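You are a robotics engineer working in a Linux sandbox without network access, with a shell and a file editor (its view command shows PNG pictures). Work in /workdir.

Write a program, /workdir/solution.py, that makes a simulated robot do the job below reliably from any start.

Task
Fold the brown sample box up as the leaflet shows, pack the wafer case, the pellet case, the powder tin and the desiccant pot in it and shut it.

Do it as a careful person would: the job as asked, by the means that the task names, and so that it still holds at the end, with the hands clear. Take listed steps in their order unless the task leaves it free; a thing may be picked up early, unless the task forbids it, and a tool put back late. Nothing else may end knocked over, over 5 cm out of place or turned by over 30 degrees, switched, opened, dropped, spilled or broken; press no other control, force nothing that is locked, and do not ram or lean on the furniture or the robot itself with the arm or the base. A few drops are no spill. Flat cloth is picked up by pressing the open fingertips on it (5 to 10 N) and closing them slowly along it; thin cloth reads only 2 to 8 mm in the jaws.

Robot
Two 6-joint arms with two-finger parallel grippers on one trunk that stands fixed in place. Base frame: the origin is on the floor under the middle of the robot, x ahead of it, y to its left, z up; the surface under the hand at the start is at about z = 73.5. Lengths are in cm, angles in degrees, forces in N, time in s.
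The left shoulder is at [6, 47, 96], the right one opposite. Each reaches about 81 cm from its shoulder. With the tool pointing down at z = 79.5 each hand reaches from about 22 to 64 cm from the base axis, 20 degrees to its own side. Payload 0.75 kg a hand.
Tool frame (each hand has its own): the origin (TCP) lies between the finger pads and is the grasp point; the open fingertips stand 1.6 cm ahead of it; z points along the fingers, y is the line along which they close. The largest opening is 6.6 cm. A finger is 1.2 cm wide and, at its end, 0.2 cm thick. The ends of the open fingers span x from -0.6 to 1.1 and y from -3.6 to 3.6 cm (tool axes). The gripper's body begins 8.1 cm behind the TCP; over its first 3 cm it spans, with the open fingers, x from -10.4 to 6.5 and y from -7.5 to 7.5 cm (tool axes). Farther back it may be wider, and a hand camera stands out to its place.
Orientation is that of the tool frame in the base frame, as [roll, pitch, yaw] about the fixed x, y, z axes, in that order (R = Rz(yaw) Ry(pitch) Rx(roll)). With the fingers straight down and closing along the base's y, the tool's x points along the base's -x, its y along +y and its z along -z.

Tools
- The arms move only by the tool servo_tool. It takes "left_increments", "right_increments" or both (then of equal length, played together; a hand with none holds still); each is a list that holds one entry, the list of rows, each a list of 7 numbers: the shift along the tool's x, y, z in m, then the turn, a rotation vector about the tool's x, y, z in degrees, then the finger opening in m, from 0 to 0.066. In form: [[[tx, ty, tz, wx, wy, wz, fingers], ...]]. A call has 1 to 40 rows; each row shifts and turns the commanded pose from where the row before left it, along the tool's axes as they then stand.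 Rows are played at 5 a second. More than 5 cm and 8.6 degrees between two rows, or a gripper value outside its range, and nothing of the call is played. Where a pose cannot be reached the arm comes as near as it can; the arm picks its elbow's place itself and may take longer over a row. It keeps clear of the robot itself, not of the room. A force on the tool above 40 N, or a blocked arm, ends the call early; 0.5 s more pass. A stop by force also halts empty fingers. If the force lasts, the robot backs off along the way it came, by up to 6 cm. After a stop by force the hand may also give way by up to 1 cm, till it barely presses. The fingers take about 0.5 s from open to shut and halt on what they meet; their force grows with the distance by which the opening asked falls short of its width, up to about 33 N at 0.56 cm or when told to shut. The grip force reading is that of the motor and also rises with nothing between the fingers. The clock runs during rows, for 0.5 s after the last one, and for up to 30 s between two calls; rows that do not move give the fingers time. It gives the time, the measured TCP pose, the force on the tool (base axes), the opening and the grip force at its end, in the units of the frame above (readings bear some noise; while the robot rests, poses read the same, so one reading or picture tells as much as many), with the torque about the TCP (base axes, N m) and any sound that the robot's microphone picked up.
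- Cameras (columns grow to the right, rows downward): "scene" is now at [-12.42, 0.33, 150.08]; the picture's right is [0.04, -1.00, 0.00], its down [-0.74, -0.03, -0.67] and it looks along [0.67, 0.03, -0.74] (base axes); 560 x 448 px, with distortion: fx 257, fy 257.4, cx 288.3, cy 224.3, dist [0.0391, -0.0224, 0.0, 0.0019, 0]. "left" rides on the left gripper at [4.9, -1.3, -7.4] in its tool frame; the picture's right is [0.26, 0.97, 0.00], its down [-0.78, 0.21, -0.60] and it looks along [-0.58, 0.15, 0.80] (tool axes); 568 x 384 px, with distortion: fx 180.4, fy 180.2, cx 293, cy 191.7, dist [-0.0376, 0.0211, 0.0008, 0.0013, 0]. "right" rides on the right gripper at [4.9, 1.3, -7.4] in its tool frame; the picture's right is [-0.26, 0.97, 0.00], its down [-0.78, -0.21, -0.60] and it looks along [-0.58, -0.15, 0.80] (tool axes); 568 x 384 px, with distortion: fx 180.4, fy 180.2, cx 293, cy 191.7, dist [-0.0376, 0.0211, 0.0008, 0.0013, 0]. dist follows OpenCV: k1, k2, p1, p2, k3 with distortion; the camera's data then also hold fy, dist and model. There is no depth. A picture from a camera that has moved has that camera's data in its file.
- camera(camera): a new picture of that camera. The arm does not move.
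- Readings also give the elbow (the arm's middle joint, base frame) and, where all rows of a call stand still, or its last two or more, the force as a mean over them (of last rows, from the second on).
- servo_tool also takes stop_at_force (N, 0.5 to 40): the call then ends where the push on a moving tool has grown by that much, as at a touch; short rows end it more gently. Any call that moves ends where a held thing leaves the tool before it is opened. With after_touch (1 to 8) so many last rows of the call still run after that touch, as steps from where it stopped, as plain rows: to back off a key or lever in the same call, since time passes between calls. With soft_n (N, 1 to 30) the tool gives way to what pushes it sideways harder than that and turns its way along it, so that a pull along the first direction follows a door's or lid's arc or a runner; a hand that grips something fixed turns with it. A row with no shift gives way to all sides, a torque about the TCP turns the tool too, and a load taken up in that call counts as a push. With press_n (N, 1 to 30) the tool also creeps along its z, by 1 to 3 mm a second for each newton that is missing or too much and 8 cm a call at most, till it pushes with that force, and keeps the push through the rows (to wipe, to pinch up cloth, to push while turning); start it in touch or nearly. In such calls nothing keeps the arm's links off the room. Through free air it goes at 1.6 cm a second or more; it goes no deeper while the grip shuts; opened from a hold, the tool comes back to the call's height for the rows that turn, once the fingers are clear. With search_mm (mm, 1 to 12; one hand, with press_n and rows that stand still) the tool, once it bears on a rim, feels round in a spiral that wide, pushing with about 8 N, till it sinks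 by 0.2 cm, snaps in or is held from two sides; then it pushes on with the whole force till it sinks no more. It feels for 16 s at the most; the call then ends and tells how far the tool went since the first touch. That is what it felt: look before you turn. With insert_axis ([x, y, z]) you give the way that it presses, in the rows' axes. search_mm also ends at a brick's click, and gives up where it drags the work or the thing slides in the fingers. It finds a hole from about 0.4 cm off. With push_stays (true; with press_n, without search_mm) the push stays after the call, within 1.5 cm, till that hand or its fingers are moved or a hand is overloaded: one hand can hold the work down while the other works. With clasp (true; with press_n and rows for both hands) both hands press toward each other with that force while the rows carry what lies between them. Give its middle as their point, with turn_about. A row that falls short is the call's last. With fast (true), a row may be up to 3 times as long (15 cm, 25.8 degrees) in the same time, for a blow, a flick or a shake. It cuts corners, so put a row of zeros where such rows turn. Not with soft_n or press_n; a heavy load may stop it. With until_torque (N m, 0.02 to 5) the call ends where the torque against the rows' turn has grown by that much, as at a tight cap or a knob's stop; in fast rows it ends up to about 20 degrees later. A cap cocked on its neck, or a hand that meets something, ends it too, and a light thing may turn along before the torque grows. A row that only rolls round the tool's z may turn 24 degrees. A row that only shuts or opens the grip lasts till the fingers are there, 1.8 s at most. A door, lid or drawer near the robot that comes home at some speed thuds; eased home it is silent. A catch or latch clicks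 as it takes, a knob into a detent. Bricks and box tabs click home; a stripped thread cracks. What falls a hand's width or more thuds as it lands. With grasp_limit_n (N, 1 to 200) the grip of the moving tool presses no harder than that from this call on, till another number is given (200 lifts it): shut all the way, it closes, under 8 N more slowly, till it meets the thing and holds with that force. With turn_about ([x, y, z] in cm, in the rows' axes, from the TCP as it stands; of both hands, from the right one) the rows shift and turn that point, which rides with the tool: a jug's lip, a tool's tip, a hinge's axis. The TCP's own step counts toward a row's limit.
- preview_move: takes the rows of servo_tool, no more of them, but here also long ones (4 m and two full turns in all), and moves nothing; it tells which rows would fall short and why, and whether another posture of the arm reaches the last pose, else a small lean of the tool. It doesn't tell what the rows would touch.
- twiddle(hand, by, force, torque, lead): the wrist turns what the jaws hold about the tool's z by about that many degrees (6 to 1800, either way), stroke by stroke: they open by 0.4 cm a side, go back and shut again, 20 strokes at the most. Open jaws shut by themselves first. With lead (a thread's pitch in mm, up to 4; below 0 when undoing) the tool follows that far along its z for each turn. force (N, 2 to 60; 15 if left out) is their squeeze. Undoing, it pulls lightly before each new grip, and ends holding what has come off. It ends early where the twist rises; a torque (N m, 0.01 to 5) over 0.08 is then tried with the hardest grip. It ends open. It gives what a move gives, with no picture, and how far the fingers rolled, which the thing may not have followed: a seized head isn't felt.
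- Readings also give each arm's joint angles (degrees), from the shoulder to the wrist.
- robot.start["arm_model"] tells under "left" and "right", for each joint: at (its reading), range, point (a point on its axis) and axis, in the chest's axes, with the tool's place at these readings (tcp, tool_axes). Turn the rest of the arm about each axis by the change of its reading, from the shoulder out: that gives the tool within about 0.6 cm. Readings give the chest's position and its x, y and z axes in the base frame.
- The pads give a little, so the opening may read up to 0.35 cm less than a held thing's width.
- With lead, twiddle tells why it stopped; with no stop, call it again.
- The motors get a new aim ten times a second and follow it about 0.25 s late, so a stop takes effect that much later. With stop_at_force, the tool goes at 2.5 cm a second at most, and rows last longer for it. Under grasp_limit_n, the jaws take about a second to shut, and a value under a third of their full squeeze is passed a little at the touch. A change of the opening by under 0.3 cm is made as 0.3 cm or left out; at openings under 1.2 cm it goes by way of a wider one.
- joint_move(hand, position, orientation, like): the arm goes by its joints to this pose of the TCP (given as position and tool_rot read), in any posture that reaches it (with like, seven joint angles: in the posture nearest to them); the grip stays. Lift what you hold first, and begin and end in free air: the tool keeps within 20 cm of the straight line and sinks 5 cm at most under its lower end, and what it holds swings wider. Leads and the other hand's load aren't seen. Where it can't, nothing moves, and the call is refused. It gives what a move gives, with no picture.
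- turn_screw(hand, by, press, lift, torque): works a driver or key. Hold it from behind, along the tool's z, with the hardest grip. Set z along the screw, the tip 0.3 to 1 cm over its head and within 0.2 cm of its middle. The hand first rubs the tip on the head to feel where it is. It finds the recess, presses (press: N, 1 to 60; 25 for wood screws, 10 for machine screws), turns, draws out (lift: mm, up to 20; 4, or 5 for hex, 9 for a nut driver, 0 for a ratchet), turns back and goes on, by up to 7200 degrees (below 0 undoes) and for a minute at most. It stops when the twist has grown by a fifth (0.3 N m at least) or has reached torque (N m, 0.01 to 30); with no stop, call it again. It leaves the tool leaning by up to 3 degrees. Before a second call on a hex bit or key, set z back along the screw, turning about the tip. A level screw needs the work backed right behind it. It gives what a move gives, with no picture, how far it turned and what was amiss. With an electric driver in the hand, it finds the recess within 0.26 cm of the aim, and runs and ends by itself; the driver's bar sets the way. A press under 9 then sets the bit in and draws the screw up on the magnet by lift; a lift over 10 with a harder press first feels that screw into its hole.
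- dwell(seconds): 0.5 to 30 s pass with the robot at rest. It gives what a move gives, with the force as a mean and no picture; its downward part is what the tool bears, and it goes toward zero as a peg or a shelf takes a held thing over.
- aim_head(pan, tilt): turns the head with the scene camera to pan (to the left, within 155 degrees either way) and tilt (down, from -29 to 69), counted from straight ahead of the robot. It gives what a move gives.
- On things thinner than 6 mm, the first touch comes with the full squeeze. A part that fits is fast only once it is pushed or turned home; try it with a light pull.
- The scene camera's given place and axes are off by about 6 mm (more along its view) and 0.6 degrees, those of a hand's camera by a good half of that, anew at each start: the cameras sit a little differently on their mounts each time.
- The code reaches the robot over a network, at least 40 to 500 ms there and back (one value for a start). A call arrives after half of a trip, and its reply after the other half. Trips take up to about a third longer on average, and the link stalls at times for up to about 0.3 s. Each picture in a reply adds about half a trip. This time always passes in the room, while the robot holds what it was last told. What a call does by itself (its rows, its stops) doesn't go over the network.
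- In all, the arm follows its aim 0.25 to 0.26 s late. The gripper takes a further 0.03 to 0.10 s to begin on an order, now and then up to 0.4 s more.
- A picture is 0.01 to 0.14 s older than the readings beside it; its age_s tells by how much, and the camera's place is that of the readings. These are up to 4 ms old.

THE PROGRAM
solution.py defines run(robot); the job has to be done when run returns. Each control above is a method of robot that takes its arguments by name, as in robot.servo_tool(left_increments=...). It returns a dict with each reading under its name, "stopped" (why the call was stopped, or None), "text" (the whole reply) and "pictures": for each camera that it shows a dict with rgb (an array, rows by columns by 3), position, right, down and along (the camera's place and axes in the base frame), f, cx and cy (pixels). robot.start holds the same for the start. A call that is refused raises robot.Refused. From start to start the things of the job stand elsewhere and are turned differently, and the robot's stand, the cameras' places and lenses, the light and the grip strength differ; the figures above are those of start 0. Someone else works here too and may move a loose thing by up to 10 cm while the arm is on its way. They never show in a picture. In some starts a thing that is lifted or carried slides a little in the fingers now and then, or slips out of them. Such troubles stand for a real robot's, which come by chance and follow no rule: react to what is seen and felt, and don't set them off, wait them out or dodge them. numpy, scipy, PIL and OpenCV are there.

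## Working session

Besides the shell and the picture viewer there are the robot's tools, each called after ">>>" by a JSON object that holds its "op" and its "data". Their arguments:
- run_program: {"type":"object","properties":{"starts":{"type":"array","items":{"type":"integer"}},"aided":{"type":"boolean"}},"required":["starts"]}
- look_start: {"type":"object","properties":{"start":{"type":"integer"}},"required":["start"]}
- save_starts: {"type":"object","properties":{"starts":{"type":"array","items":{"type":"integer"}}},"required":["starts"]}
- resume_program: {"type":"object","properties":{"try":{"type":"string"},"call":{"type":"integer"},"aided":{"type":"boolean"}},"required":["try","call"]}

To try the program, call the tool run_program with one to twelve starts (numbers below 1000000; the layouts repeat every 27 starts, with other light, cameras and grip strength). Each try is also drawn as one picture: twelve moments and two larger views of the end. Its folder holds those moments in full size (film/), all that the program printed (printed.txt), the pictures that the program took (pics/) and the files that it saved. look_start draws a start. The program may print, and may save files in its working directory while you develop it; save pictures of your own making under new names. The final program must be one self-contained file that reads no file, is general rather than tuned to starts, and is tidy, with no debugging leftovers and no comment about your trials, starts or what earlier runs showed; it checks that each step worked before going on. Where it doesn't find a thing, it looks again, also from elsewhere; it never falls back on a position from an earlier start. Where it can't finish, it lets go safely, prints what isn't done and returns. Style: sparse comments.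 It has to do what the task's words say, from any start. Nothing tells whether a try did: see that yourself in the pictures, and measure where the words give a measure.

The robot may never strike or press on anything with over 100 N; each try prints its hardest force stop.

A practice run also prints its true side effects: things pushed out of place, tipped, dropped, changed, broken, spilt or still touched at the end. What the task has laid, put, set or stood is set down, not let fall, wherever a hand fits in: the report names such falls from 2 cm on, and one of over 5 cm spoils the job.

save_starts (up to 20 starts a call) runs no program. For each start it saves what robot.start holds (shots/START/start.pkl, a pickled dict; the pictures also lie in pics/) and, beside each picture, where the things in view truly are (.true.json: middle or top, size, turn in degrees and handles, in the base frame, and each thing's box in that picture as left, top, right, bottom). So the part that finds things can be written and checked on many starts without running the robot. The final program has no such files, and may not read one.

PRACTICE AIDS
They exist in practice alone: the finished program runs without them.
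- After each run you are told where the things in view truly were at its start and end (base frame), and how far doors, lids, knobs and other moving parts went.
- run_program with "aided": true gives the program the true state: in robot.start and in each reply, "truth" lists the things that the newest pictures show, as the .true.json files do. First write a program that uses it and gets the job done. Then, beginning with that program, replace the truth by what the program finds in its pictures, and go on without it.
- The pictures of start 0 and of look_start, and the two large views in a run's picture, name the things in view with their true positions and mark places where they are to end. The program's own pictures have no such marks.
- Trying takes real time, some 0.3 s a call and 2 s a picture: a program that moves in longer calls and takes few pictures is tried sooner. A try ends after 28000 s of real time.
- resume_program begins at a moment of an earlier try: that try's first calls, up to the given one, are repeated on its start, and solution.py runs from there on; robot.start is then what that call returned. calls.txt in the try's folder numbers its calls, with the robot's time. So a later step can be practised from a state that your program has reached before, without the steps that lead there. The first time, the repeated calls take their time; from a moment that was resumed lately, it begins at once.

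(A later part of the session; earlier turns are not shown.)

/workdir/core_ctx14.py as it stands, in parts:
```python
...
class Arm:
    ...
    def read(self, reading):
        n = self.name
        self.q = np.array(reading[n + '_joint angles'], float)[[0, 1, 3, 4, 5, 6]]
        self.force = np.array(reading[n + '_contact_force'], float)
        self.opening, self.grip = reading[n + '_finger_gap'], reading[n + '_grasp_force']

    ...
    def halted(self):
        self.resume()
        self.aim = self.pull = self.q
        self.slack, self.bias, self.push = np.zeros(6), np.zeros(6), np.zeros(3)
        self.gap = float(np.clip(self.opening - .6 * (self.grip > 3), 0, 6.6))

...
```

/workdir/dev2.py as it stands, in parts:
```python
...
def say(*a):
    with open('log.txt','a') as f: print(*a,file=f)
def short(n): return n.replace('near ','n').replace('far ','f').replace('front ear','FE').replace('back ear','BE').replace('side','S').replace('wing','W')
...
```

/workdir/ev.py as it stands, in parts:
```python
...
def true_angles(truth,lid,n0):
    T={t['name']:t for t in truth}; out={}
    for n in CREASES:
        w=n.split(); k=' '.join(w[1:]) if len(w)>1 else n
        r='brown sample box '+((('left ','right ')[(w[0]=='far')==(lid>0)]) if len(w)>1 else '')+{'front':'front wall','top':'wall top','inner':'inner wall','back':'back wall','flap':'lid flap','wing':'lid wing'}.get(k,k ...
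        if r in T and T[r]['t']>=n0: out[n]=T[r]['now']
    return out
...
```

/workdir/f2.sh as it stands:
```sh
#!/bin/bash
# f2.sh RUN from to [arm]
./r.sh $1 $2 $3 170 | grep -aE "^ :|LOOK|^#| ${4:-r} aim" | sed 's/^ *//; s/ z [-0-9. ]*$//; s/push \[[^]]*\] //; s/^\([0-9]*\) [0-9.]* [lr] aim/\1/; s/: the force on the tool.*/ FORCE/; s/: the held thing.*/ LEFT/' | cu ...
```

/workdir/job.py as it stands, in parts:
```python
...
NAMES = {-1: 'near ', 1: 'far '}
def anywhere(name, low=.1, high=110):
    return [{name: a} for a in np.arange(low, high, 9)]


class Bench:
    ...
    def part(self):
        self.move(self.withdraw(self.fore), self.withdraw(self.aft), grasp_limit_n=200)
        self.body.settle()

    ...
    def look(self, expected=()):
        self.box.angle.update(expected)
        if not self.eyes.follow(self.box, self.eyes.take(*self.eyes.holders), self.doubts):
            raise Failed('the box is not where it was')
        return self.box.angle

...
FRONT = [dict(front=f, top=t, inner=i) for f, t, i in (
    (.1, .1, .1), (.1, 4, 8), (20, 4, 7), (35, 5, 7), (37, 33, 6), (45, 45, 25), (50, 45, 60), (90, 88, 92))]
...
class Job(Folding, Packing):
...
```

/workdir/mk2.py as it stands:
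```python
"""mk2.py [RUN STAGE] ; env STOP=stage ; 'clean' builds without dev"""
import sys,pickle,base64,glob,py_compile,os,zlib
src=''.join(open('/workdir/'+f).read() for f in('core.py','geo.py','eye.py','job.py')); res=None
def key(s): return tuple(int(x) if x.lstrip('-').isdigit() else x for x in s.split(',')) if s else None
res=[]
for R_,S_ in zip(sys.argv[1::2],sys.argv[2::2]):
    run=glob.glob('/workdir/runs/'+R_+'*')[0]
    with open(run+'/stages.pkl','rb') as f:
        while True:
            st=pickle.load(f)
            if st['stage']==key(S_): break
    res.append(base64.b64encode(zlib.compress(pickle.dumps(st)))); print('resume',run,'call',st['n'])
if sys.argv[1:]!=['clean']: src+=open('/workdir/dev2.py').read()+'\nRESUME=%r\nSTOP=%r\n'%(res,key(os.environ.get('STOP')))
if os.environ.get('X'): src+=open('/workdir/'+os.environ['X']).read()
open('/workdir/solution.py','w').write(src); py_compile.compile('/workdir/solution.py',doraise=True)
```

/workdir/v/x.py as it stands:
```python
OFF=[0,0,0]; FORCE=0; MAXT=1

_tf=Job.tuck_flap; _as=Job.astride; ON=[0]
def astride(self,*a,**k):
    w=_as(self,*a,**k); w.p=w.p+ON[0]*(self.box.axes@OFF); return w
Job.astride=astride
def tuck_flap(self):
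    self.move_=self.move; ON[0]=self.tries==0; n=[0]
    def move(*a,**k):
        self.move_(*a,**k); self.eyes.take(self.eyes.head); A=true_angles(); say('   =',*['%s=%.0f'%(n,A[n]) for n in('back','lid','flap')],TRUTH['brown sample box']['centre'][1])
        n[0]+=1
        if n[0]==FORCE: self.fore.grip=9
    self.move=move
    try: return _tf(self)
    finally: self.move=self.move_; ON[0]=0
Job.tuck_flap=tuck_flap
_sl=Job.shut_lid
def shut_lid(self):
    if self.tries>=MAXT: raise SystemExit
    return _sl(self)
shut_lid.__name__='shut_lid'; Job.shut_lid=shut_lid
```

```bash
cd /workdir && cat dev2.py; cat r.sh
```

```text
# ---- dev helpers
import pickle,os,base64,time,traceback
np.set_printoptions(precision=2, suppress=True, linewidth=200)
STD = ('time','left_','right_','chest','head pan','left joints','right joints')
TRUTH={}; STATE=dict(n=0,t=0,local=False,J=None)
def say(*a):
    with open('log.txt','a') as f: print(*a,file=f)
def short(n): return n.replace('near ','n').replace('far ','f').replace('front ear','FE').replace('back ear','BE').replace('side','S').replace('wing','W')
def true_angles():
    lid=STATE['J'].box.lid; out={}
    for n in CREASES:
        w=n.split(); k=' '.join(w[1:]) if len(w)>1 else n
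        r='brown sample box '+((('left ','right ')[(w[0]=='far')==(lid>0)]) if len(w)>1 else '')+{'front':'front wall','top':'wall top','inner':'inner wall','back':'back wall','flap':'lid flap','wing':'lid wing'}.get(k,k)
        if r in TRUTH: out[n]=TRUTH[r]['now']
    return out
def grab(o):
    for t in o.get('truth') or []: TRUTH[t['name']]=dict(t,t=STATE['n'])
_call=Body.call
def call(self,control,**k):
    STATE['n']+=1; o=_call(self,control,**k); grab(o); STATE['t']=o['time']
    ex=' | '.join(l for l in o['text'].split('\n') if l.strip() and not l.startswith(STD+('stops so far',)))[:170]
    if ex and control!='joint_move': say('#',STATE['n'],o['time'],ex)
    if o.get('stopped') or STATE.get('was'): say('#',STATE['n'],'forces',STATE.get('F'),'->',[a.force.round(0) for a in self.arms])
    STATE['was']=o.get('stopped'); STATE['F']=[a.force.round(0) for a in self.arms]
    for a in self.arms:
        if a.name+'_increments' in k:
            p,R=a.aimed(); b=STATE['J'].box
            say(' .',STATE['n'],'%.1f'%o['time'],a.name[0],'aim',(p-b.at(0,0))@b.axes if b else p,'err',(a.tip()-p)@(b.axes if b else np.eye(3)),'push',a.push.round(0),'F',a.force.round(0),'gap',a.opening,a.grip,'z',*['%.2f'%(a.tip(TIP+[0,y*a.opening/2,0])[2]-TABLE) for y in(-1,1)])
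    if STATE['J'].box and TRUTH:
        A=true_angles(); L=STATE.get('A',{}); ch=['%s=%.0f'%(short(n),a) for n,a in A.items() if abs(a-L.get(n,0))>1.5]
        if ch: say(' :',STATE['n'],*ch); STATE['A']={**L,**{n:a for n,a in A.items() if abs(a-L.get(n,0))>1.5}}
    return o
Body.call=call
def _take(self,*holders):
    out=[]
    for h in holders:
        STATE['n']+=1; o=self.robot.camera(camera=h.name); out.append(View(o['pictures'][h.name],h)); grab(o); b=STATE['J'].box
        if not STATE['local']:
            with open('views.pkl','ab') as f: pickle.dump(dict(name=h.name,n=STATE['n'],q=h.q,error=h.error,truth=list(TRUTH.values()),gap=getattr(h,'opening',0),box=b and (b.pose,b.lid,dict(b.angle)),doubts=STATE['J'].doubts),f)
    return out
Eyes.take=_take
_fit=Eyes.fit
def fit(self,*a,**k): STATE['share']=s=_fit(self,*a,**k); return s
Eyes.fit=fit
_follow=Eyes.follow
def follow(self,box,views,*a,**k):
    ok=_follow(self,box,views,*a,**k); t=TRUTH.get('brown sample box'); J=STATE['J']
    if t and J.box:
        A=true_angles(); d=box.pose-[*t['centre'][:2],t['yaw']]; d[2]=(d[2]+90)%180-90
        say('LOOK',STATE['n'],len(views),'%.2f'%STATE['share'],box.pose.round(1),'d',d.round(1),*['%s=%.0f/%.0f'%(short(n),box.angle[n],A[n]) for n in A if abs(box.angle[n]-A[n])>4 or any(n in s[0] for s in J.doubts)])
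    else: say('LOOK',STATE['n'],len(views),'%.2f'%STATE['share'],box.pose.round(1),*['%s=%.0f'%(short(n),box.angle[n]) for n in CREASES if any(n in s[0] for s in J.doubts)])
    return ok
Eyes.follow=follow
_find=find_thing
def find_thing(view,box,name,*a,**k):
    s,p,yaw=r=_find(view,box,name,*a,**k); t=TRUTH.get(name)
    say('FIND' if view.q is not None else ' find',STATE['n'],name[:3],'%.2f'%s,p if p is None else p[:2].round(1),*(['d',(p-t['centre']).round(1)] if t and p is not None else []))
    return r
def logged(name):
    f=getattr(Job,name)
    def g(self,*a,**k):
        say('STEP',name,*[x for x in a if isinstance(x,(str,int))],'call',STATE['n'],'t',STATE['t'])
        try: r=f(self,*a,**k)
        except Failed as e: say('FAIL',name,str(e)[:110]); raise
        if r is False: say('FAIL',name,'check')
        return r
    g.__name__=name; setattr(Job,name,g)
for n in'calibrate pinch_up make_room fold_side fold_ears lock_front fold_wing fold_lid_flap tuck_ears pack park raise_back shut_lid regroup'.split(): logged(n)
_until=Job.until
def until(self,step,*a):
    k=(step.__name__,*a)
    if STATE.get('skip') and k!=STATE['skip']: return True
    STATE['skip']=None
    if STOP and k==STOP: raise SystemExit
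    if not STATE['local']:
        with open('stages.pkl','ab') as f: pickle.dump(dict(stage=k,n=STATE['n'],arms=[vars(x) for x in self.body.arms],clicks=self.body.clicks,head=self.eyes.head.error,box=self.box and vars(self.box),
            job={x:v for x,v in vars(self).items() if x in('doubts','edge','spots','yaws','packed','mistaken')},table=getattr(self,'table',None) and self.table[1].astype(np.float16),truth=TRUTH,tilt=self.robot.start.get('head pan, tilt')),f)
    return _until(self,step,*a)
Job.until=until
def run(robot):
    STATE['local']=robot.local is True; J=STATE['J']=Job(robot); grab(robot.start)
    if STATE['local']:
        def cheated(name,state):
            f=getattr(Job,name)
            def g(self,*a):
                if name!='roll_front': f(self,*a)
                else: self.move((self.fore,[Way(self.box.at(3.5,-7.33,12),self.along(self.fore,0),3)]))
                for k,v in state.items(): robot.cheat(k,v)
                robot.plastic()
            setattr(Job,name,g)
        def sf(self,arm,started,*where):
            self.pinch_up(arm,9,*where); self.part()
            for k,v in started.items(): robot.cheat(k,v)
            robot.plastic(); self.look(started); return True
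        Job.start_flap=sf
        cheated('roll_front',{'near side':90,'far side':90,'near front ear':90,'far front ear':90,'front':90,'top':90,'inner':90})
    if RESUME:
        import zlib; st=min((pickle.loads(zlib.decompress(base64.b64decode(r))) for r in RESUME),key=lambda s:sum(np.abs(a.q-v['q']).sum() for a,v in zip(J.body.arms,s['arms']))); STATE.update(skip=st['stage'],n=st['n']); TRUTH.update(st['truth'])
        for a,v in zip(J.body.arms,st['arms']): vars(a).update(v)
        J.body.clicks=st['clicks']; J.eyes.head.error=st['head']; vars(J).update(st['job']); b=st['box']; J.box=Box(*b['pose'],b['lid'],b['angle']); J.fore,J.aft=(J.body.right,J.body.left)[::J.box.lid]
        x,y=np.meshgrid(np.arange(-27,27.1,.5)+45,np.arange(-72,72.1,.5),indexing='ij'); J.table=(np.stack([x,y,0*x+TABLE],-1).reshape(-1,3),st['table'],J.edge)
    try: J.run()
    except SystemExit: pass
    except Exception: say('CRASH',traceback.format_exc()[-900:]); print('CRASH')
    if J.box and TRUTH: say('END',STATE['t'],*['%s=%.0f'%(short(n),a) for n,a in true_angles().items()],*['%s%s'%(n[:3],((np.array(TRUTH[n]['centre'])-J.box.at(0,0))@J.box.axes).round(1)) for n in THINGS if n in TRUTH])
#!/bin/bash
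# r.sh RUN from to : log lines by call number
awk -v a=$2 -v b=$3 '{n=($1=="STEP")?$(NF-2):$2; if(n+0>=a&&n+0<=b&&$0!~/^# [0-9.]+ [0-9.]+ stops so far[^|]*$/)print}' runs/$1*/log.txt | sed 's/  */ /g; s/\[ /[/g; s/ \]/]/g; s/\. / /g; s/\.\]/]/g' | cut -c1-${4:-135}
```

```bash
cd /workdir && STOP=fold_wing,1 python3 mk2.py
```

```text
(no output)
```

>>> {"op": "run_program", "data": {"starts": [243,270,297,324], "aided": true}}

```text
start 243: the program ran to its end; ended at 417 s after 218 calls; force stops 0; side effects: none; picture: runs/076_start243/film.png
truly, at the start (base frame, cm): brown sample box middle [45.7, 13.6, 73.6], turned -169.0 degrees; wafer case middle [57.3, 34.9, 74.4], turned 119.0 degrees; brown sample box inside top [45.8, 13.4, 73.8], turned -169.0 degrees; pellet case middle [50.2, 45.5, 74.4], turned 161.0 degrees; powder tin middle [55.1, -35.3, 74.5], turned -173.0 degrees; desiccant pot middle [42.0, -20.1, 74.5], turned 95.0 degrees; brown sample box right front ear middle [33.4, 21.6, 73.6], turned to -0.0 degrees (shut 90.0, open 0.0); brown sample box wall top middle [43.3, 26.1, 73.6], turned to -0.0 degrees (shut 90.0, open 0.0); brown sample box inner wall middle [42.7, 28.8, 73.6], turned to 0.0 degrees (shut 90.0, open 0.0); brown sample box front wall middle [43.8, 23.4, 73.6], turned to -0.0 degrees (shut 90.0, open 0.0); brown sample box right side middle [35.4, 11.5, 73.6], turned to -0.0 degrees (shut 90.0, open 0.0); brown sample box right back ear middle [37.3, 1.7, 73.6], turned to 0.0 degrees (shut 90.0, open 0.0); brown sample box right lid wing middle [40.2, -7.8, 73.6], turned to 0.0 degrees (shut 90.0, open 0.0); brown sample box left front ear middle [54.1, 25.6, 73.6], turned to -0.0 degrees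 (shut 90.0, open 0.0); brown sample box left side middle [56.1, 15.6, 73.6], turned to -0.0 degrees (shut 90.0, open 0.0); brown sample box lid middle [49.5, -5.7, 73.6], turned to 0.0 degrees (shut 90.0, open 0.0)
truly, at the end (base frame, cm): brown sample box middle [41.8, 6.3, 73.6], turned -175.0 degrees; wafer case middle [57.3, 34.9, 74.4], turned 119.0 degrees; brown sample box inside top [41.8, 6.1, 73.8], turned -175.0 degrees; pellet case middle [50.2, 45.5, 74.4], turned 161.0 degrees; powder tin middle [55.1, -35.3, 74.5], turned -173.0 degrees; desiccant pot middle [42.3, -35.2, 74.5], turned 78.0 degrees; brown sample box wall top middle [41.1, 13.6, 78.5], turned to 86.3 degrees (shut 90.0, open 0.0); brown sample box front wall middle [41.1, 13.9, 76.1], turned to 89.4 degrees (shut 90.0, open 0.0); brown sample box inner wall middle [41.1, 13.2, 76.1], turned to 92.8 degrees (shut 90.0, open 0.0); brown sample box right front ear middle [36.0, 13.1, 76.0], turned to 89.6 degrees (shut 90.0, open 0.0); brown sample box left front ear middle [46.4, 14.1, 76.1], turned to 89.6 degrees (shut 90.0, open 0.0); brown sample box lid flap middle [44.4, -22.3, 73.7], turned to 0.2 degrees (shut 90.0, open 0.0); brown sample box lid middle [43.6, -13.3, 73.7], turned to -0.2 degrees (shut 90.0, open 0.0); brown sample box right lid wing middle [34.1, -14.5, 73.7], turned to 0.3 degrees (shut 90.0, open 0.0); brown sample box right side middle [33.7, 5.5, 76.1], turned to 91.3 degrees (shut 90.0, open 0.0); brown sample box left side middle [50.0, 7.0, 76.1], turned to 89.0 degrees (shut 90.0, open 0.0)
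truly, parts that move: brown sample box right front ear turns from 90 (shut) to 0 (open) degrees: -0 at the start, -30.2 to 154.4 on the way, 89.6 at the end; brown sample box wall top turns from 90 (shut) to 0 (open) degrees: -0 at the start, -0 to 91.8 on the way, 86.3 at the end; brown sample box inner wall turns from 90 (shut) to 0 (open) degrees: 0 at the start, -1.3 to 112.5 on the way, 92.8 at the end; brown sample box front wall turns from 90 (shut) to 0 (open) degrees: -0 at the start, -0.2 to 90.9 on the way, 89.4 at the end; brown sample box right side turns from 90 (shut) to 0 (open) degrees: -0 at the start, -0 to 148.5 on the way, 91.3 at the end; brown sample box right back ear turns from 90 (shut) to 0 (open) degrees: 0 at the start, -30.2 to 166.3 on the way, 84.3 at the end; brown sample box right lid wing turns from 90 (shut) to 0 (open) degrees: 0 at the start, 0 to 0.3 on the way, 0.3 at the end; brown sample box left front ear turns from 90 (shut) to 0 (open) degrees: -0 at the start, -21.4 to 153.6 on the way, 89.6 at the end

start 270: the program ran to its end; ended at 452 s after 247 calls; force stops 0; side effects: none; picture: runs/076_start270/film.png
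truly, at the start (base frame, cm): brown sample box middle [45.7, 13.5, 73.6], turned -169.0 degrees; wafer case middle [57.3, 34.9, 74.4], turned 119.0 degrees; brown sample box inside top [45.8, 13.4, 73.8], turned -169.0 degrees; pellet case middle [50.2, 45.4, 74.4], turned 161.0 degrees; powder tin middle [55.1, -35.4, 74.5], turned -173.0 degrees; desiccant pot middle [42.0, -20.1, 74.5], turned 95.0 degrees; brown sample box inner wall middle [42.8, 28.8, 73.6], turned to 0.0 degrees (shut 90.0, open 0.0); brown sample box wall top middle [43.3, 26.1, 73.6], turned to -0.0 degrees (shut 90.0, open 0.0); brown sample box right back ear middle [37.3, 1.7, 73.6], turned to 0.0 degrees (shut 90.0, open 0.0); brown sample box front wall middle [43.8, 23.4, 73.6], turned to -0.0 degrees (shut 90.0, open 0.0); brown sample box right lid wing middle [40.2, -7.9, 73.6], turned to 0.0 degrees (shut 90.0, open 0.0); brown sample box right front ear middle [33.4, 21.6, 73.6], turned to -0.0 degrees (shut 90.0, open 0.0); brown sample box left front ear middle [54.1, 25.6, 73.6], turned to -0.0 degrees (shut 90.0, open 0.0); brown sample box lid middle [49.5, -5.7, 73.6], turned to 0.0 degrees (shut 90.0, open 0.0); brown sample box back wall middle [47.7, 3.6, 73.6], turned to -0.0 degrees (shut 90.0, open 0.0); brown sample box right side middle [35.4, 11.5, 73.6], turned to -0.0 degrees (shut 90.0, open 0.0)
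truly, at the end (base frame, cm): brown sample box middle [42.1, 5.6, 73.6], turned -175.0 degrees; wafer case middle [57.3, 34.9, 74.4], turned 119.0 degrees; brown sample box inside top [42.1, 5.4, 73.8], turned -175.0 degrees; pellet case middle [50.2, 45.4, 74.4], turned 161.0 degrees; powder tin middle [55.1, -35.4, 74.5], turned -173.0 degrees; desiccant pot middle [42.1, -35.1, 74.5], turned 77.0 degrees; brown sample box wall top middle [41.5, 12.9, 78.5], turned to 86.2 degrees (shut 90.0, open 0.0); brown sample box front wall middle [41.4, 13.2, 76.1], turned to 89.4 degrees (shut 90.0, open 0.0); brown sample box inner wall middle [41.5, 12.5, 76.1], turned to 92.9 degrees (shut 90.0, open 0.0); brown sample box right front ear middle [36.3, 12.4, 76.1], turned to 89.6 degrees (shut 90.0, open 0.0); brown sample box left front ear middle [46.7, 13.4, 76.1], turned to 89.6 degrees (shut 90.0, open 0.0); brown sample box lid flap middle [44.7, -23.0, 73.7], turned to 0.2 degrees (shut 90.0, open 0.0); brown sample box lid middle [43.9, -14.0, 73.7], turned to -0.0 degrees (shut 90.0, open 0.0); brown sample box right lid wing middle [34.4, -15.1, 73.7], turned to 0.3 degrees (shut 90.0, open 0.0); brown sample box right side middle [34.0, 4.9, 76.1], turned to 90.0 degrees (shut 90.0, open 0.0); brown sample box left side middle [50.3, 6.3, 76.1], turned to 89.0 degrees (shut 90.0, open 0.0)
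truly, parts that move: brown sample box inner wall turns from 90 (shut) to 0 (open) degrees: 0 at the start, 0 to 108.3 on the way, 92.9 at the end; brown sample box wall top turns from 90 (shut) to 0 (open) degrees: -0 at the start, -0 to 86.2 on the way, 86.2 at the end; brown sample box right back ear turns from 90 (shut) to 0 (open) degrees: 0 at the start, -29.6 to 161.6 on the way, 81.6 at the end; brown sample box front wall turns from 90 (shut) to 0 (open) degrees: -0 at the start, -0.3 to 90.8 on the way, 89.4 at the end; brown sample box right lid wing turns from 90 (shut) to 0 (open) degrees: 0 at the start, 0 to 0.3 on the way, 0.3 at the end; brown sample box right front ear turns from 90 (shut) to 0 (open) degrees: -0 at the start, -29.7 to 152.9 on the way, 89.6 at the end; brown sample box left front ear turns from 90 (shut) to 0 (open) degrees: -0 at the start, -20.7 to 155.3 on the way, 89.6 at the end; brown sample box lid turns from 90 (shut) to 0 (open) degrees: 0 at the start, -0.2 to 0.1 on the way, -0 at the end

start 297: the program ran to its end; ended at 419 s after 195 calls; force stops 0; side effects: none; picture: runs/076_start297/film.png
truly, at the start (base frame, cm): brown sample box middle [45.7, 13.6, 73.6], turned -169.0 degrees; wafer case middle [57.3, 34.9, 74.4], turned 119.0 degrees; brown sample box inside top [45.8, 13.4, 73.8], turned -169.0 degrees; pellet case middle [50.2, 45.5, 74.4], turned 161.0 degrees; powder tin middle [55.1, -35.3, 74.5], turned -173.0 degrees; desiccant pot middle [42.0, -20.1, 74.5], turned 95.0 degrees; brown sample box right lid wing middle [40.2, -7.8, 73.6], turned to 0.0 degrees (shut 90.0, open 0.0); brown sample box right back ear middle [37.3, 1.7, 73.6], turned to 0.0 degrees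 (shut 90.0, open 0.0); brown sample box inner wall middle [42.7, 28.8, 73.6], turned to 0.0 degrees (shut 90.0, open 0.0); brown sample box wall top middle [43.3, 26.1, 73.6], turned to -0.0 degrees (shut 90.0, open 0.0); brown sample box front wall middle [43.8, 23.4, 73.6], turned to -0.0 degrees (shut 90.0, open 0.0); brown sample box lid middle [49.5, -5.7, 73.6], turned to 0.0 degrees (shut 90.0, open 0.0); brown sample box back wall middle [47.7, 3.7, 73.6], turned to -0.0 degrees (shut 90.0, open 0.0); brown sample box right front ear middle [33.4, 21.6, 73.6], turned to -0.0 degrees (shut 90.0, open 0.0); brown sample box right side middle [35.4, 11.5, 73.6], turned to -0.0 degrees (shut 90.0, open 0.0); brown sample box lid flap middle [51.2, -14.6, 73.6], turned to 0.0 degrees (shut 90.0, open 0.0)
truly, at the end (base frame, cm): brown sample box middle [42.2, 6.1, 73.6], turned -175.0 degrees; wafer case middle [57.3, 34.9, 74.4], turned 119.0 degrees; brown sample box inside top [42.2, 5.9, 73.8], turned -175.0 degrees; pellet case middle [50.2, 45.5, 74.4], turned 161.0 degrees; powder tin middle [55.1, -35.3, 74.5], turned -173.0 degrees; desiccant pot middle [41.8, -35.2, 74.5], turned 78.0 degrees; brown sample box wall top middle [41.6, 13.4, 78.5], turned to 86.4 degrees (shut 90.0, open 0.0); brown sample box front wall middle [41.5, 13.7, 76.1], turned to 89.4 degrees (shut 90.0, open 0.0); brown sample box inner wall middle [41.6, 13.0, 76.1], turned to 92.7 degrees (shut 90.0, open 0.0); brown sample box left front ear middle [46.8, 13.8, 76.1], turned to 89.6 degrees (shut 90.0, open 0.0); brown sample box lid flap middle [44.5, -22.6, 73.7], turned to 0.2 degrees (shut 90.0, open 0.0); brown sample box lid middle [43.7, -13.5, 73.7], turned to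 -0.3 degrees (shut 90.0, open 0.0); brown sample box right lid wing middle [34.3, -14.6, 73.7], turned to 0.3 degrees (shut 90.0, open 0.0); brown sample box right side middle [34.1, 5.4, 76.1], turned to 91.0 degrees (shut 90.0, open 0.0); brown sample box left side middle [50.3, 6.7, 76.1], turned to 89.0 degrees (shut 90.0, open 0.0); brown sample box left lid wing middle [53.3, -13.0, 73.7], turned to 0.3 degrees (shut 90.0, open 0.0)
truly, parts that move: brown sample box right lid wing turns from 90 (shut) to 0 (open) degrees: 0 at the start, 0 to 0.4 on the way, 0.3 at the end; brown sample box right back ear turns from 90 (shut) to 0 (open) degrees: 0 at the start, -28.5 to 167.5 on the way, 86.4 at the end; brown sample box inner wall turns from 90 (shut) to 0 (open) degrees: 0 at the start, 0 to 110.2 on the way, 92.7 at the end; brown sample box wall top turns from 90 (shut) to 0 (open) degrees: -0 at the start, -0 to 86.4 on the way, 86.4 at the end; brown sample box front wall turns from 90 (shut) to 0 (open) degrees: -0 at the start, -0.2 to 90.7 on the way, 89.4 at the end; brown sample box lid turns from 90 (shut) to 0 (open) degrees: 0 at the start, -0.3 to 0.1 on the way, -0.3 at the end; brown sample box back wall turns from 90 (shut) to 0 (open) degrees: -0 at the start, -0.2 to 1.1 on the way, 0.2 at the end; brown sample box right front ear turns from 90 (shut) to 0 (open) degrees: -0 at the start, -28.5 to 155.7 on the way, 89.6 at the end

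start 324: the program ran to its end; ended at 389 s after 204 calls; force stops 0; side effects: none; picture: runs/076_start324/film.png
truly, at the start (base frame, cm): brown sample box middle [45.7, 13.5, 73.6], turned -169.0 degrees; wafer case middle [57.3, 34.9, 74.4], turned 119.0 degrees; brown sample box inside top [45.8, 13.4, 73.8], turned -169.0 degrees; pellet case middle [50.2, 45.4, 74.4], turned 161.0 degrees; powder tin middle [55.1, -35.4, 74.5], turned -173.0 degrees; desiccant pot middle [42.0, -20.1, 74.5], turned 95.0 degrees; brown sample box wall top middle [43.3, 26.1, 73.6], turned to -0.0 degrees (shut 90.0, open 0.0); brown sample box front wall middle [43.8, 23.4, 73.6], turned to -0.0 degrees (shut 90.0, open 0.0); brown sample box inner wall middle [42.8, 28.8, 73.6], turned to 0.0 degrees (shut 90.0, open 0.0); brown sample box right front ear middle [33.4, 21.6, 73.6], turned to -0.0 degrees (shut 90.0, open 0.0); brown sample box right side middle [35.4, 11.5, 73.6], turned to -0.0 degrees (shut 90.0, open 0.0); brown sample box left front ear middle [54.1, 25.6, 73.6], turned to -0.0 degrees (shut 90.0, open 0.0); brown sample box right back ear middle [37.3, 1.7, 73.6], turned to 0.0 degrees (shut 90.0, open 0.0); brown sample box right lid wing middle [40.2, -7.9, 73.6], turned to 0.0 degrees (shut 90.0, open 0.0); brown sample box left side middle [56.1, 15.6, 73.6], turned to -0.0 degrees (shut 90.0, open 0.0); brown sample box back wall middle [47.7, 3.6, 73.6], turned to -0.0 degrees (shut 90.0, open 0.0)
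truly, at the end (base frame, cm): brown sample box middle [41.9, 5.9, 73.6], turned -175.0 degrees; wafer case middle [57.3, 34.9, 74.4], turned 119.0 degrees; brown sample box inside top [41.9, 5.7, 73.8], turned -175.0 degrees; pellet case middle [50.2, 45.4, 74.4], turned 161.0 degrees; powder tin middle [55.1, -35.4, 74.5], turned -173.0 degrees; desiccant pot middle [42.3, -35.0, 74.5], turned 77.0 degrees; brown sample box wall top middle [41.3, 13.2, 78.5], turned to 86.1 degrees (shut 90.0, open 0.0); brown sample box front wall middle [41.2, 13.5, 76.1], turned to 89.4 degrees (shut 90.0, open 0.0); brown sample box inner wall middle [41.3, 12.8, 76.1], turned to 93.1 degrees (shut 90.0, open 0.0); brown sample box right front ear middle [36.1, 12.7, 76.0], turned to 89.6 degrees (shut 90.0, open 0.0); brown sample box left front ear middle [46.5, 13.6, 76.1], turned to 89.6 degrees (shut 90.0, open 0.0); brown sample box lid flap middle [44.4, -22.7, 73.7], turned to 0.3 degrees (shut 90.0, open 0.0); brown sample box lid middle [43.6, -13.7, 73.7], turned to -0.2 degrees (shut 90.0, open 0.0); brown sample box right lid wing middle [34.2, -14.8, 73.7], turned to 0.3 degrees (shut 90.0, open 0.0); brown sample box right side middle [33.8, 5.2, 76.1], turned to 91.0 degrees (shut 90.0, open 0.0); brown sample box left side middle [50.1, 6.6, 76.1], turned to 89.0 degrees (shut 90.0, open 0.0)
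truly, parts that move: brown sample box wall top turns from 90 (shut) to 0 (open) degrees: -0 at the start, -0 to 86.1 on the way, 86.1 at the end; brown sample box front wall turns from 90 (shut) to 0 (open) degrees: -0 at the start, -0.2 to 91.2 on the way, 89.4 at the end; brown sample box inner wall turns from 90 (shut) to 0 (open) degrees: 0 at the start, 0 to 110.4 on the way, 93.1 at the end; brown sample box right front ear turns from 90 (shut) to 0 (open) degrees: -0 at the start, -30.7 to 155.5 on the way, 89.6 at the end; brown sample box right side turns from 90 (shut) to 0 (open) degrees: -0 at the start, -0 to 148.6 on the way, 91 at the end; brown sample box left front ear turns from 90 (shut) to 0 (open) degrees: -0 at the start, -21.6 to 151.2 on the way, 89.6 at the end; brown sample box right back ear turns from 90 (shut) to 0 (open) degrees: 0 at the start, -30.7 to 167.6 on the way, 85 at the end; brown sample box right lid wing turns from 90 (shut) to 0 (open) degrees: 0 at the start, 0 to 0.4 on the way, 0.3 at the end
```

```bash
cd /workdir && for r in 076_start243 076_start270 076_start324 064_start238; do a=$(grep -a "STEP lock_front" runs/$r/log.txt | head -1 | awk '{print $4}'); arm=l; [ $r = 064_start238 ] && arm=r; echo "== $r $a"; ./f2.sh $r $((a+14)) $((a+50)) $arm | grep -v "^#.*forces" | cut -c1-125 | awk '/top=|inner=|click|LOOK|front=/' | head -22; done
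```

```text
== 076_start243 169
LOOK 185 3 0.66 [41.7 6.3 6.2] d [0.1 0.1 0.2] front=0/-0 top=1/7 inner=6/-1 nS=76/76 nFE=85/78 fS=76/75
189 [3.5 -6.07 8.9] err [0.03 -0.1 0.25] F [-7 5 2] gap 6.6 0.6 => front=74 top=16 inner=5 nFE=84 fS=73 fFE=84 => nS=92 nFE=8
191 [3.5 -3.02 8.07] err [-0.35 0.15 0.07] F [-6 8 7] gap 6.56 0.0 => front=91 top=45 inner=11 fFE=104
192 [3.5 -2.65 6.59] err [-0.29 0.13 0.05] F [1 -3 10] gap 6.48 0.1 => top=86 fS=90 fFE=112
193 [3.5 -18 10] err [-0.09 0.09 0.3] F [6 -2 -4] gap 6.56 0.1 => front=48 top=43 inner=2 fS=75 fFE=79
LOOK 196 3 0.54 [41.9 6.3 5.6] d [0.2 0.1 0.6] front=46/48 top=39/43 inner=21/2 nS=81/91 fS=77/75
198 [3.5 -6.77 5.28] err [-0.13 0.03 0.05] F [-5 4 4] gap 6.0 0.3 => front=86 top=63 inner=5 fFE=104
199 [3.5 -6.58 3.84] err [-0.15 -0.03 -0.14] F [-5 3 5] gap 6.02 1.2 => top=89 inner=9 fS=90 fFE=109
200 [3.5 -6.8 3.07] err [-0.03 0.15 0.78] F [-9 5 16] gap 5.05 0.8 => front=82 top=92 inner=15 fS=92 fFE=104
201 [3.5 -6.68 2.25] err [0.03 0.26 1.32] F [-12 6 20] gap 3.45 7.7 => front=87 top=44 inner=79
202 [3.5 -7.1 2.4] err [0.04 0.56 1.01] F [-6 5 16] gap 2.64 29.1 => front=91 top=19 inner=112 nFE=98 fFE=100
203 [3.5 -6.8 0.9] err [0.2 0.28 0.32] F [-5 4 4] gap 2.82 0.6 => front=88 top=63 inner=91 nFE=90 fS=87 fFE=89
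204 [3.5 -7.33 1.7] err [0.1 -0.06 -0.25] F [5 -0 -9] gap 0.83 24.2 => front=90 top=72 inner=108
205 [3.5 -7.33 0.8] err [0.13 -0.07 0.26] F [4 -1 25] gap 0.83 24.1 => top=76 inner=105
207 [3.5 -7.74 0.85] err [0.07 0.06 0.04] F [-5 8 21] gap 1.34 32.6 => top=79 inner=102 fS=89
# 210 398.1 heard: click, click
212 [1.5 -7.15 5] err [-0.24 0.15 0.01] F [2 -2 23] gap 4.96 0.0 => top=86 inner=93
LOOK 218 3 0.60 [41.8 6.4 5.9] d [0 0.1 0.9] front=89/89 top=88/86 inner=92/93 nS=88/91 nFE=84/90 fS=88/89 fFE=81/90
== 076_start270 201
LOOK 217 3 0.65 [41.7 5.6 6.9] d [0.2 0.1 0.9] front=1/-0 top=2/2 inner=6/7 nS=75/76 nFE=89/77 fS=76/74
221 [3.5 -6.07 8.9] err [0.19 -0.09 0.08] F [-5 6 0] gap 6.6 0.0 => front=74 top=8 inner=14 nFE=85 fS=72 fFE=84 => nS=89 nFE=
223 [3.5 -3.02 8.07] err [-0.36 0.1 -0.16] F [-7 7 8] gap 6.6 0.0 => front=91 top=40 inner=22 nFE=93 fS=74 fFE=104
224 [3.5 -2.65 6.59] err [-0.34 0.11 -0.17] F [-4 0 12] gap 6.4 0.0 => top=83 inner=20 nFE=90 fS=92 fFE=108
225 [3.5 -18 10] err [0.18 0.14 0.2] F [6 -3 -3] gap 6.6 0.0 => front=49 top=41 inner=10 nFE=87 fS=75 fFE=79
LOOK 228 3 0.61 [42 5.6 6.3] d [0.4 0.1 0.3] front=48/49 top=43/41 inner=22/10 nS=75/90 fS=77/75
230 [3.5 -6.77 5.28] err [-0.07 0.25 -0.19] F [-6 4 4] gap 6.0 0.5 => front=88 top=56 inner=13 nFE=90 fFE=106
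231 [3.5 -6.58 3.84] err [0.01 0.17 -0.13] F [-6 4 6] gap 6.08 1.4 => top=78 inner=19 fS=89 fFE=112
232 [3.5 -6.8 3.07] err [0.06 0.36 0.66] F [-9 6 16] gap 4.96 0.4 => front=84 top=84 inner=25 fS=92 fFE=104
233 [3.5 -6.68 2.25] err [0.13 0.53 1.01] F [-6 1 16] gap 3.32 9.9 => front=90 top=36 inner=90
234 [3.5 -7.1 2.4] err [0.17 0.73 0.75] F [1 -1 17] gap 2.68 19.1 => top=30 inner=106 nFE=96 fFE=99
235 [3.5 -6.8 0.9] err [0.21 0.28 -0.01] F [-5 5 3] gap 2.64 2.8 => front=88 top=66 inner=92 nFE=90 fS=87 fFE=89
236 [3.5 -7.33 1.7] err [0.2 0.1 -0.35] F [9 -6 -9] gap 0.84 18.7 => top=72 inner=108 nS=92
237 [3.5 -7.33 0.8] err [0.11 -0.06 -0.43] F [0 2 18] gap 0.88 12.0 => front=90 top=79 inner=102
# 239 434.0 heard: click, click
239 [3.5 -7.74 0.85] err [-0 0.06 -0.55] F [-4 7 18] gap 1.48 22.2 => top=81 inner=100
241 [1.5 -7.15 5] err [0.08 0.15 -0.01] F [1 0 23] gap 4.92 0.0 => top=86 inner=93 fS=89
LOOK 247 3 0.61 [42.2 5.7 5.7] d [0.1 0.1 0.7] front=88/89 top=88/86 inner=92/93 nS=87/90 fS=89/89 fFE=80/90
== 076_start324 158
LOOK 174 3 0.68 [41.8 5.8 5.5] d [0.1 0.1 0.5] front=1/-0 top=3/4 inner=7/8 nS=75/77 nFE=88/79 fS=77/76
178 [3.5 -6.07 8.9] err [0.16 -0.3 -0.05] F [-6 5 1] gap 6.59 0.4 => front=74 top=10 inner=14 nFE=84 fS=73 fFE=84 => nS=92 nF
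180 [3.5 -3.02 8.07] err [-0.47 0.19 -0.42] F [-10 9 8] gap 6.59 0.2 => front=91 top=47 inner=22 nFE=103 fS=77 fFE=107
181 [3.5 -2.65 6.59] err [-0.33 0.14 -0.18] F [-1 -0 12] gap 6.51 0.1 => top=82 fS=92
182 [3.5 -18 10] err [0.3 -0.02 0.16] F [7 -2 -5] gap 6.59 0.1 => front=49 top=40 inner=10 nFE=88 fS=76 fFE=77
LOOK 185 3 0.54 [42.1 6 5.2] d [0.2 0.3 0.2] front=50/49 top=44/40 inner=22/10 nS=75/91 fS=77/76
187 [3.5 -6.77 5.28] err [0.08 0.02 -0.07] F [-6 4 3] gap 5.99 0.4 => front=85 top=57 inner=14 fFE=102
188 [3.5 -6.58 3.84] err [0.07 -0.04 -0.3] F [-5 3 4] gap 6.02 1.6 => top=82 inner=21 fS=90 fFE=105
189 [3.5 -6.8 3.07] err [0.09 0.04 0.38] F [-8 4 15] gap 5.0 1.1 => front=81 top=78 inner=39 fS=92 fFE=98
190 [3.5 -6.68 2.25] err [0.25 0.06 0.25] F [-2 -3 6] gap 3.27 3.4 => front=90 top=46 inner=95 nFE=90
191 [3.5 -7.1 2.4] err [-0.12 -0.22 -0.64] F [-4 3 1] gap 1.43 5.9 => top=74 inner=98 fS=90 fFE=90
192 [3.5 -6.8 0.9] err [0 0.14 -0] F [-8 7 5] gap 2.81 1.4 => inner=84 fS=88
193 [3.5 -7.33 1.7] err [0.07 -0.07 -0.52] F [11 -8 -9] gap 0.84 26.0 => top=70 inner=110
194 [3.5 -7.33 0.8] err [0.02 -0.12 -0.42] F [4 1 19] gap 0.86 14.1 => top=75 inner=105
# 196 370.1 heard: click, click
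196 [3.5 -7.74 0.85] err [-0.05 -0.04 -0.58] F [-6 8 17] gap 1.43 33.2 => top=80 inner=101
198 [1.5 -7.15 5] err [-0.16 0.23 -0.01] F [2 -2 24] gap 4.97 0.0 => top=86 inner=93
LOOK 204 3 0.61 [42 6 5.6] d [0.1 0.1 0.6] front=89/89 top=88/86 inner=92/93 nS=89/91 fS=89/89 fFE=81/90
== 064_start238 224
LOOK 241 3 0.70 [41.7 -6.2 -6] d [0.3 0.2 -0] front=0/-0 top=3/5 inner=7/5 nS=76/77 nFE=88/79 fS=75/75 fFE=82/78
245 [3.5 -6.07 8.9] err [0.28 -0.14 0.05] F [-6 -5 1] gap 6.59 0.0 => front=76 top=12 inner=10 nFE=85 fS=72 fFE=84 => nS=91 n
247 [3.5 -3.02 8.07] err [-0.03 -0.06 -0.18] F [-6 -8 8] gap 6.59 0.1 => front=91 top=48 inner=18 nFE=102 fS=76 fFE=107
248 [3.5 -2.65 6.59] err [0.06 -0.09 0.13] F [-5 -5 19] gap 6.51 0.1 => top=84 inner=16 nFE=107 fS=92 fFE=112
249 [3.5 -18 10] err [0.02 0.13 -0.02] F [7 4 -4] gap 6.59 0.1 => front=49 top=42 inner=7 nFE=88 fS=75 fFE=78
LOOK 252 3 0.58 [41.8 -6.4 -5.8] d [0.3 0.1 0.2] front=50/49 top=41/42 inner=21/7 nS=76/92 fS=75/75 fFE=82/78
254 [3.5 -6.77 5.28] err [0.3 -0.03 -0.11] F [-3 -4 4] gap 6.03 0.6 => front=89 top=58 inner=10 fFE=107
255 [3.5 -6.58 3.84] err [0.28 -0.06 0.01] F [-4 -2 6] gap 6.07 1.5 => top=81 inner=16 fS=90 fFE=112
256 [3.5 -6.8 3.07] err [0.32 0.13 0.91] F [-9 -6 19] gap 5.0 0.4 => front=84 top=87 inner=21 fS=92 fFE=103
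257 [3.5 -6.68 2.25] err [0.37 0.31 1.29] F [-8 -4 20] gap 3.26 3.7 => front=89 top=50 inner=76
258 [3.5 -7.1 2.4] err [0.12 -0.19 -0.5] F [-3 -3 1] gap 1.44 9.0 => top=74 inner=96 fS=88 fFE=90
259 [3.5 -6.8 0.9] err [0.03 0.18 0.01] F [-6 -4 4] gap 2.81 1.1 => inner=85
260 [3.5 -7.33 1.7] err [0.16 -0.15 -0.6] F [7 3 -8] gap 0.81 22.6 => top=71 inner=109
261 [3.5 -7.33 0.8] err [0.2 -0.22 -0.1] F [0 -4 24] gap 0.81 23.1 => top=75 inner=105
# 263 468.0 heard: click, click
263 [3.5 -7.74 0.85] err [0.21 -0.06 -0.23] F [-4 -8 20] gap 1.37 32.7 => front=91 top=79 inner=101
264 [3.5 -7.33 8] err [-0.32 -0.25 -0.79] F [0 2 -4] gap 3.37 0.1 => top=78
265 [1.5 -7.15 5] err [-0.16 0.12 0.13] F [-3 -3 29] gap 4.92 0.1 => top=86 inner=93 nFE=90
LOOK 271 3 0.62 [41.8 -6.5 -5.7] d [0.2 0.2 0.3] front=90/89 top=88/86 inner=92/93 nS=87/91 fS=88/89 fFE=83/90
```

```bash
cd /workdir && python3 - <<'E'
import cv2,glob,numpy as np
def row(d,l,r,s):
    a=cv2.imread(f'{d}/pics/{l}_left.png')[0:220,100:360]; b=cv2.imread(f'{d}/pics/{r}_right.png')[0:220,308:568]; c=cv2.imread(f'{d}/pics/{s}_scene.png')[245:311,250:328]
    return np.hstack([cv2.resize(x,(500,423),interpolation=cv2.INTER_CUBIC) for x in(a,b,c)])
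d='runs/076_start243'; n=int(sorted(glob.glob(d+'/pics/*_left.png'))[-1].split('/')[-1][:3])
cv2.imwrite('v/a.png',np.vstack([row('runs/075_start243',286,287,288),row(d,n,n+1,n+2),row('runs/075_start243',353,354,355)]))
E
```

```text
(no output)
```

View /workdir/v/a.png

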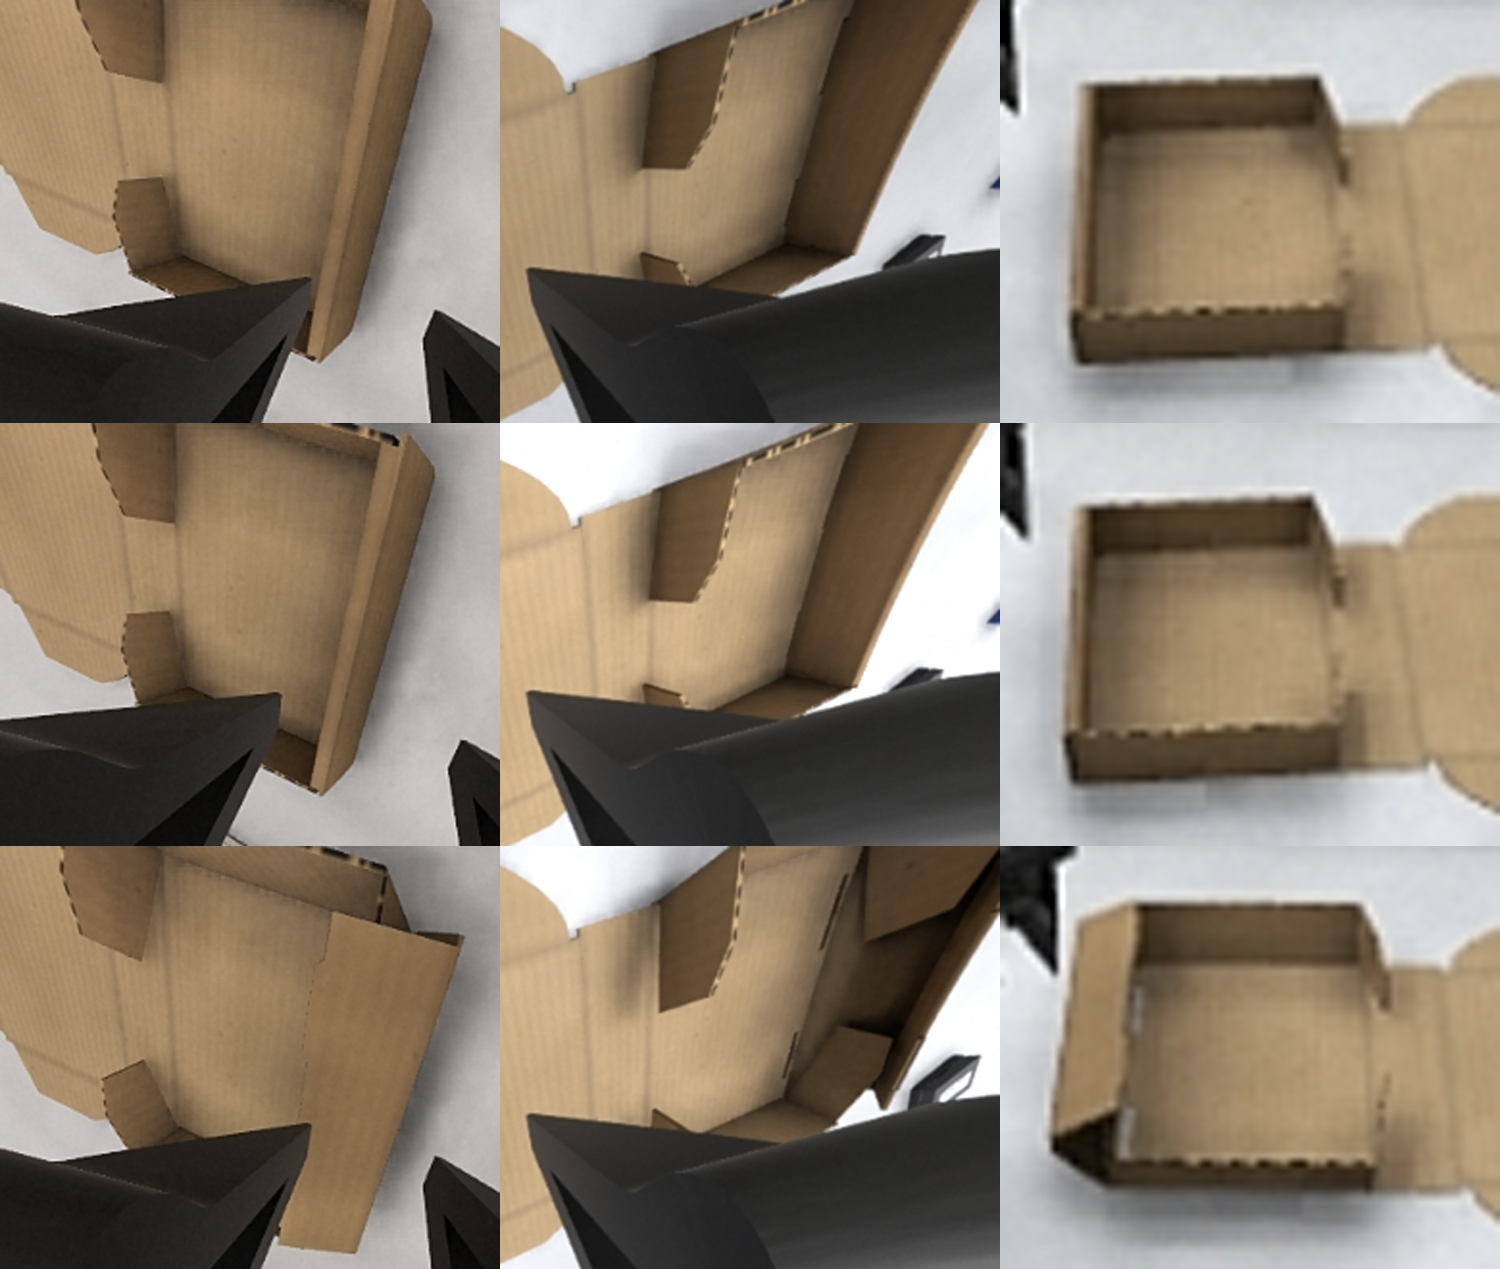

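```bash
cd /workdir && cat > xf0.py <<'E'

def afresh(self,state=None):
    for a in self.body.arms: a.read(self.robot.start); a.halted()
    self.doubts = [FRONT] + [anywhere(side + 'side', 45, 100) for side in NAMES.values()]
    self.part(); self.look(state or {**FRONT[-1], 'near side': 88, 'far side': 88})
    say('   T',*['%s=%.1f'%(short(n),a) for n,a in true_angles().items() if 'ing' not in n])
_lf=Job.lock_front
E
cat xf0.py > v/x.py; cat >> v/x.py <<'E'
def lock_front(self):
    if not STATE.get('go'):
        STATE['go']=1; afresh(self); self.tries=1
    elif STATE['go']>=2: raise SystemExit
    else: STATE['go']+=1; self.tries=2
    return _lf(self)
lock_front.__name__='lock_front'; Job.lock_front=lock_front
E
STOP=fold_wing,1 X=v/x.py python3 mk2.py 076_start243 lock_front
```

```text
resume /workdir/runs/076_start243 call 169
```

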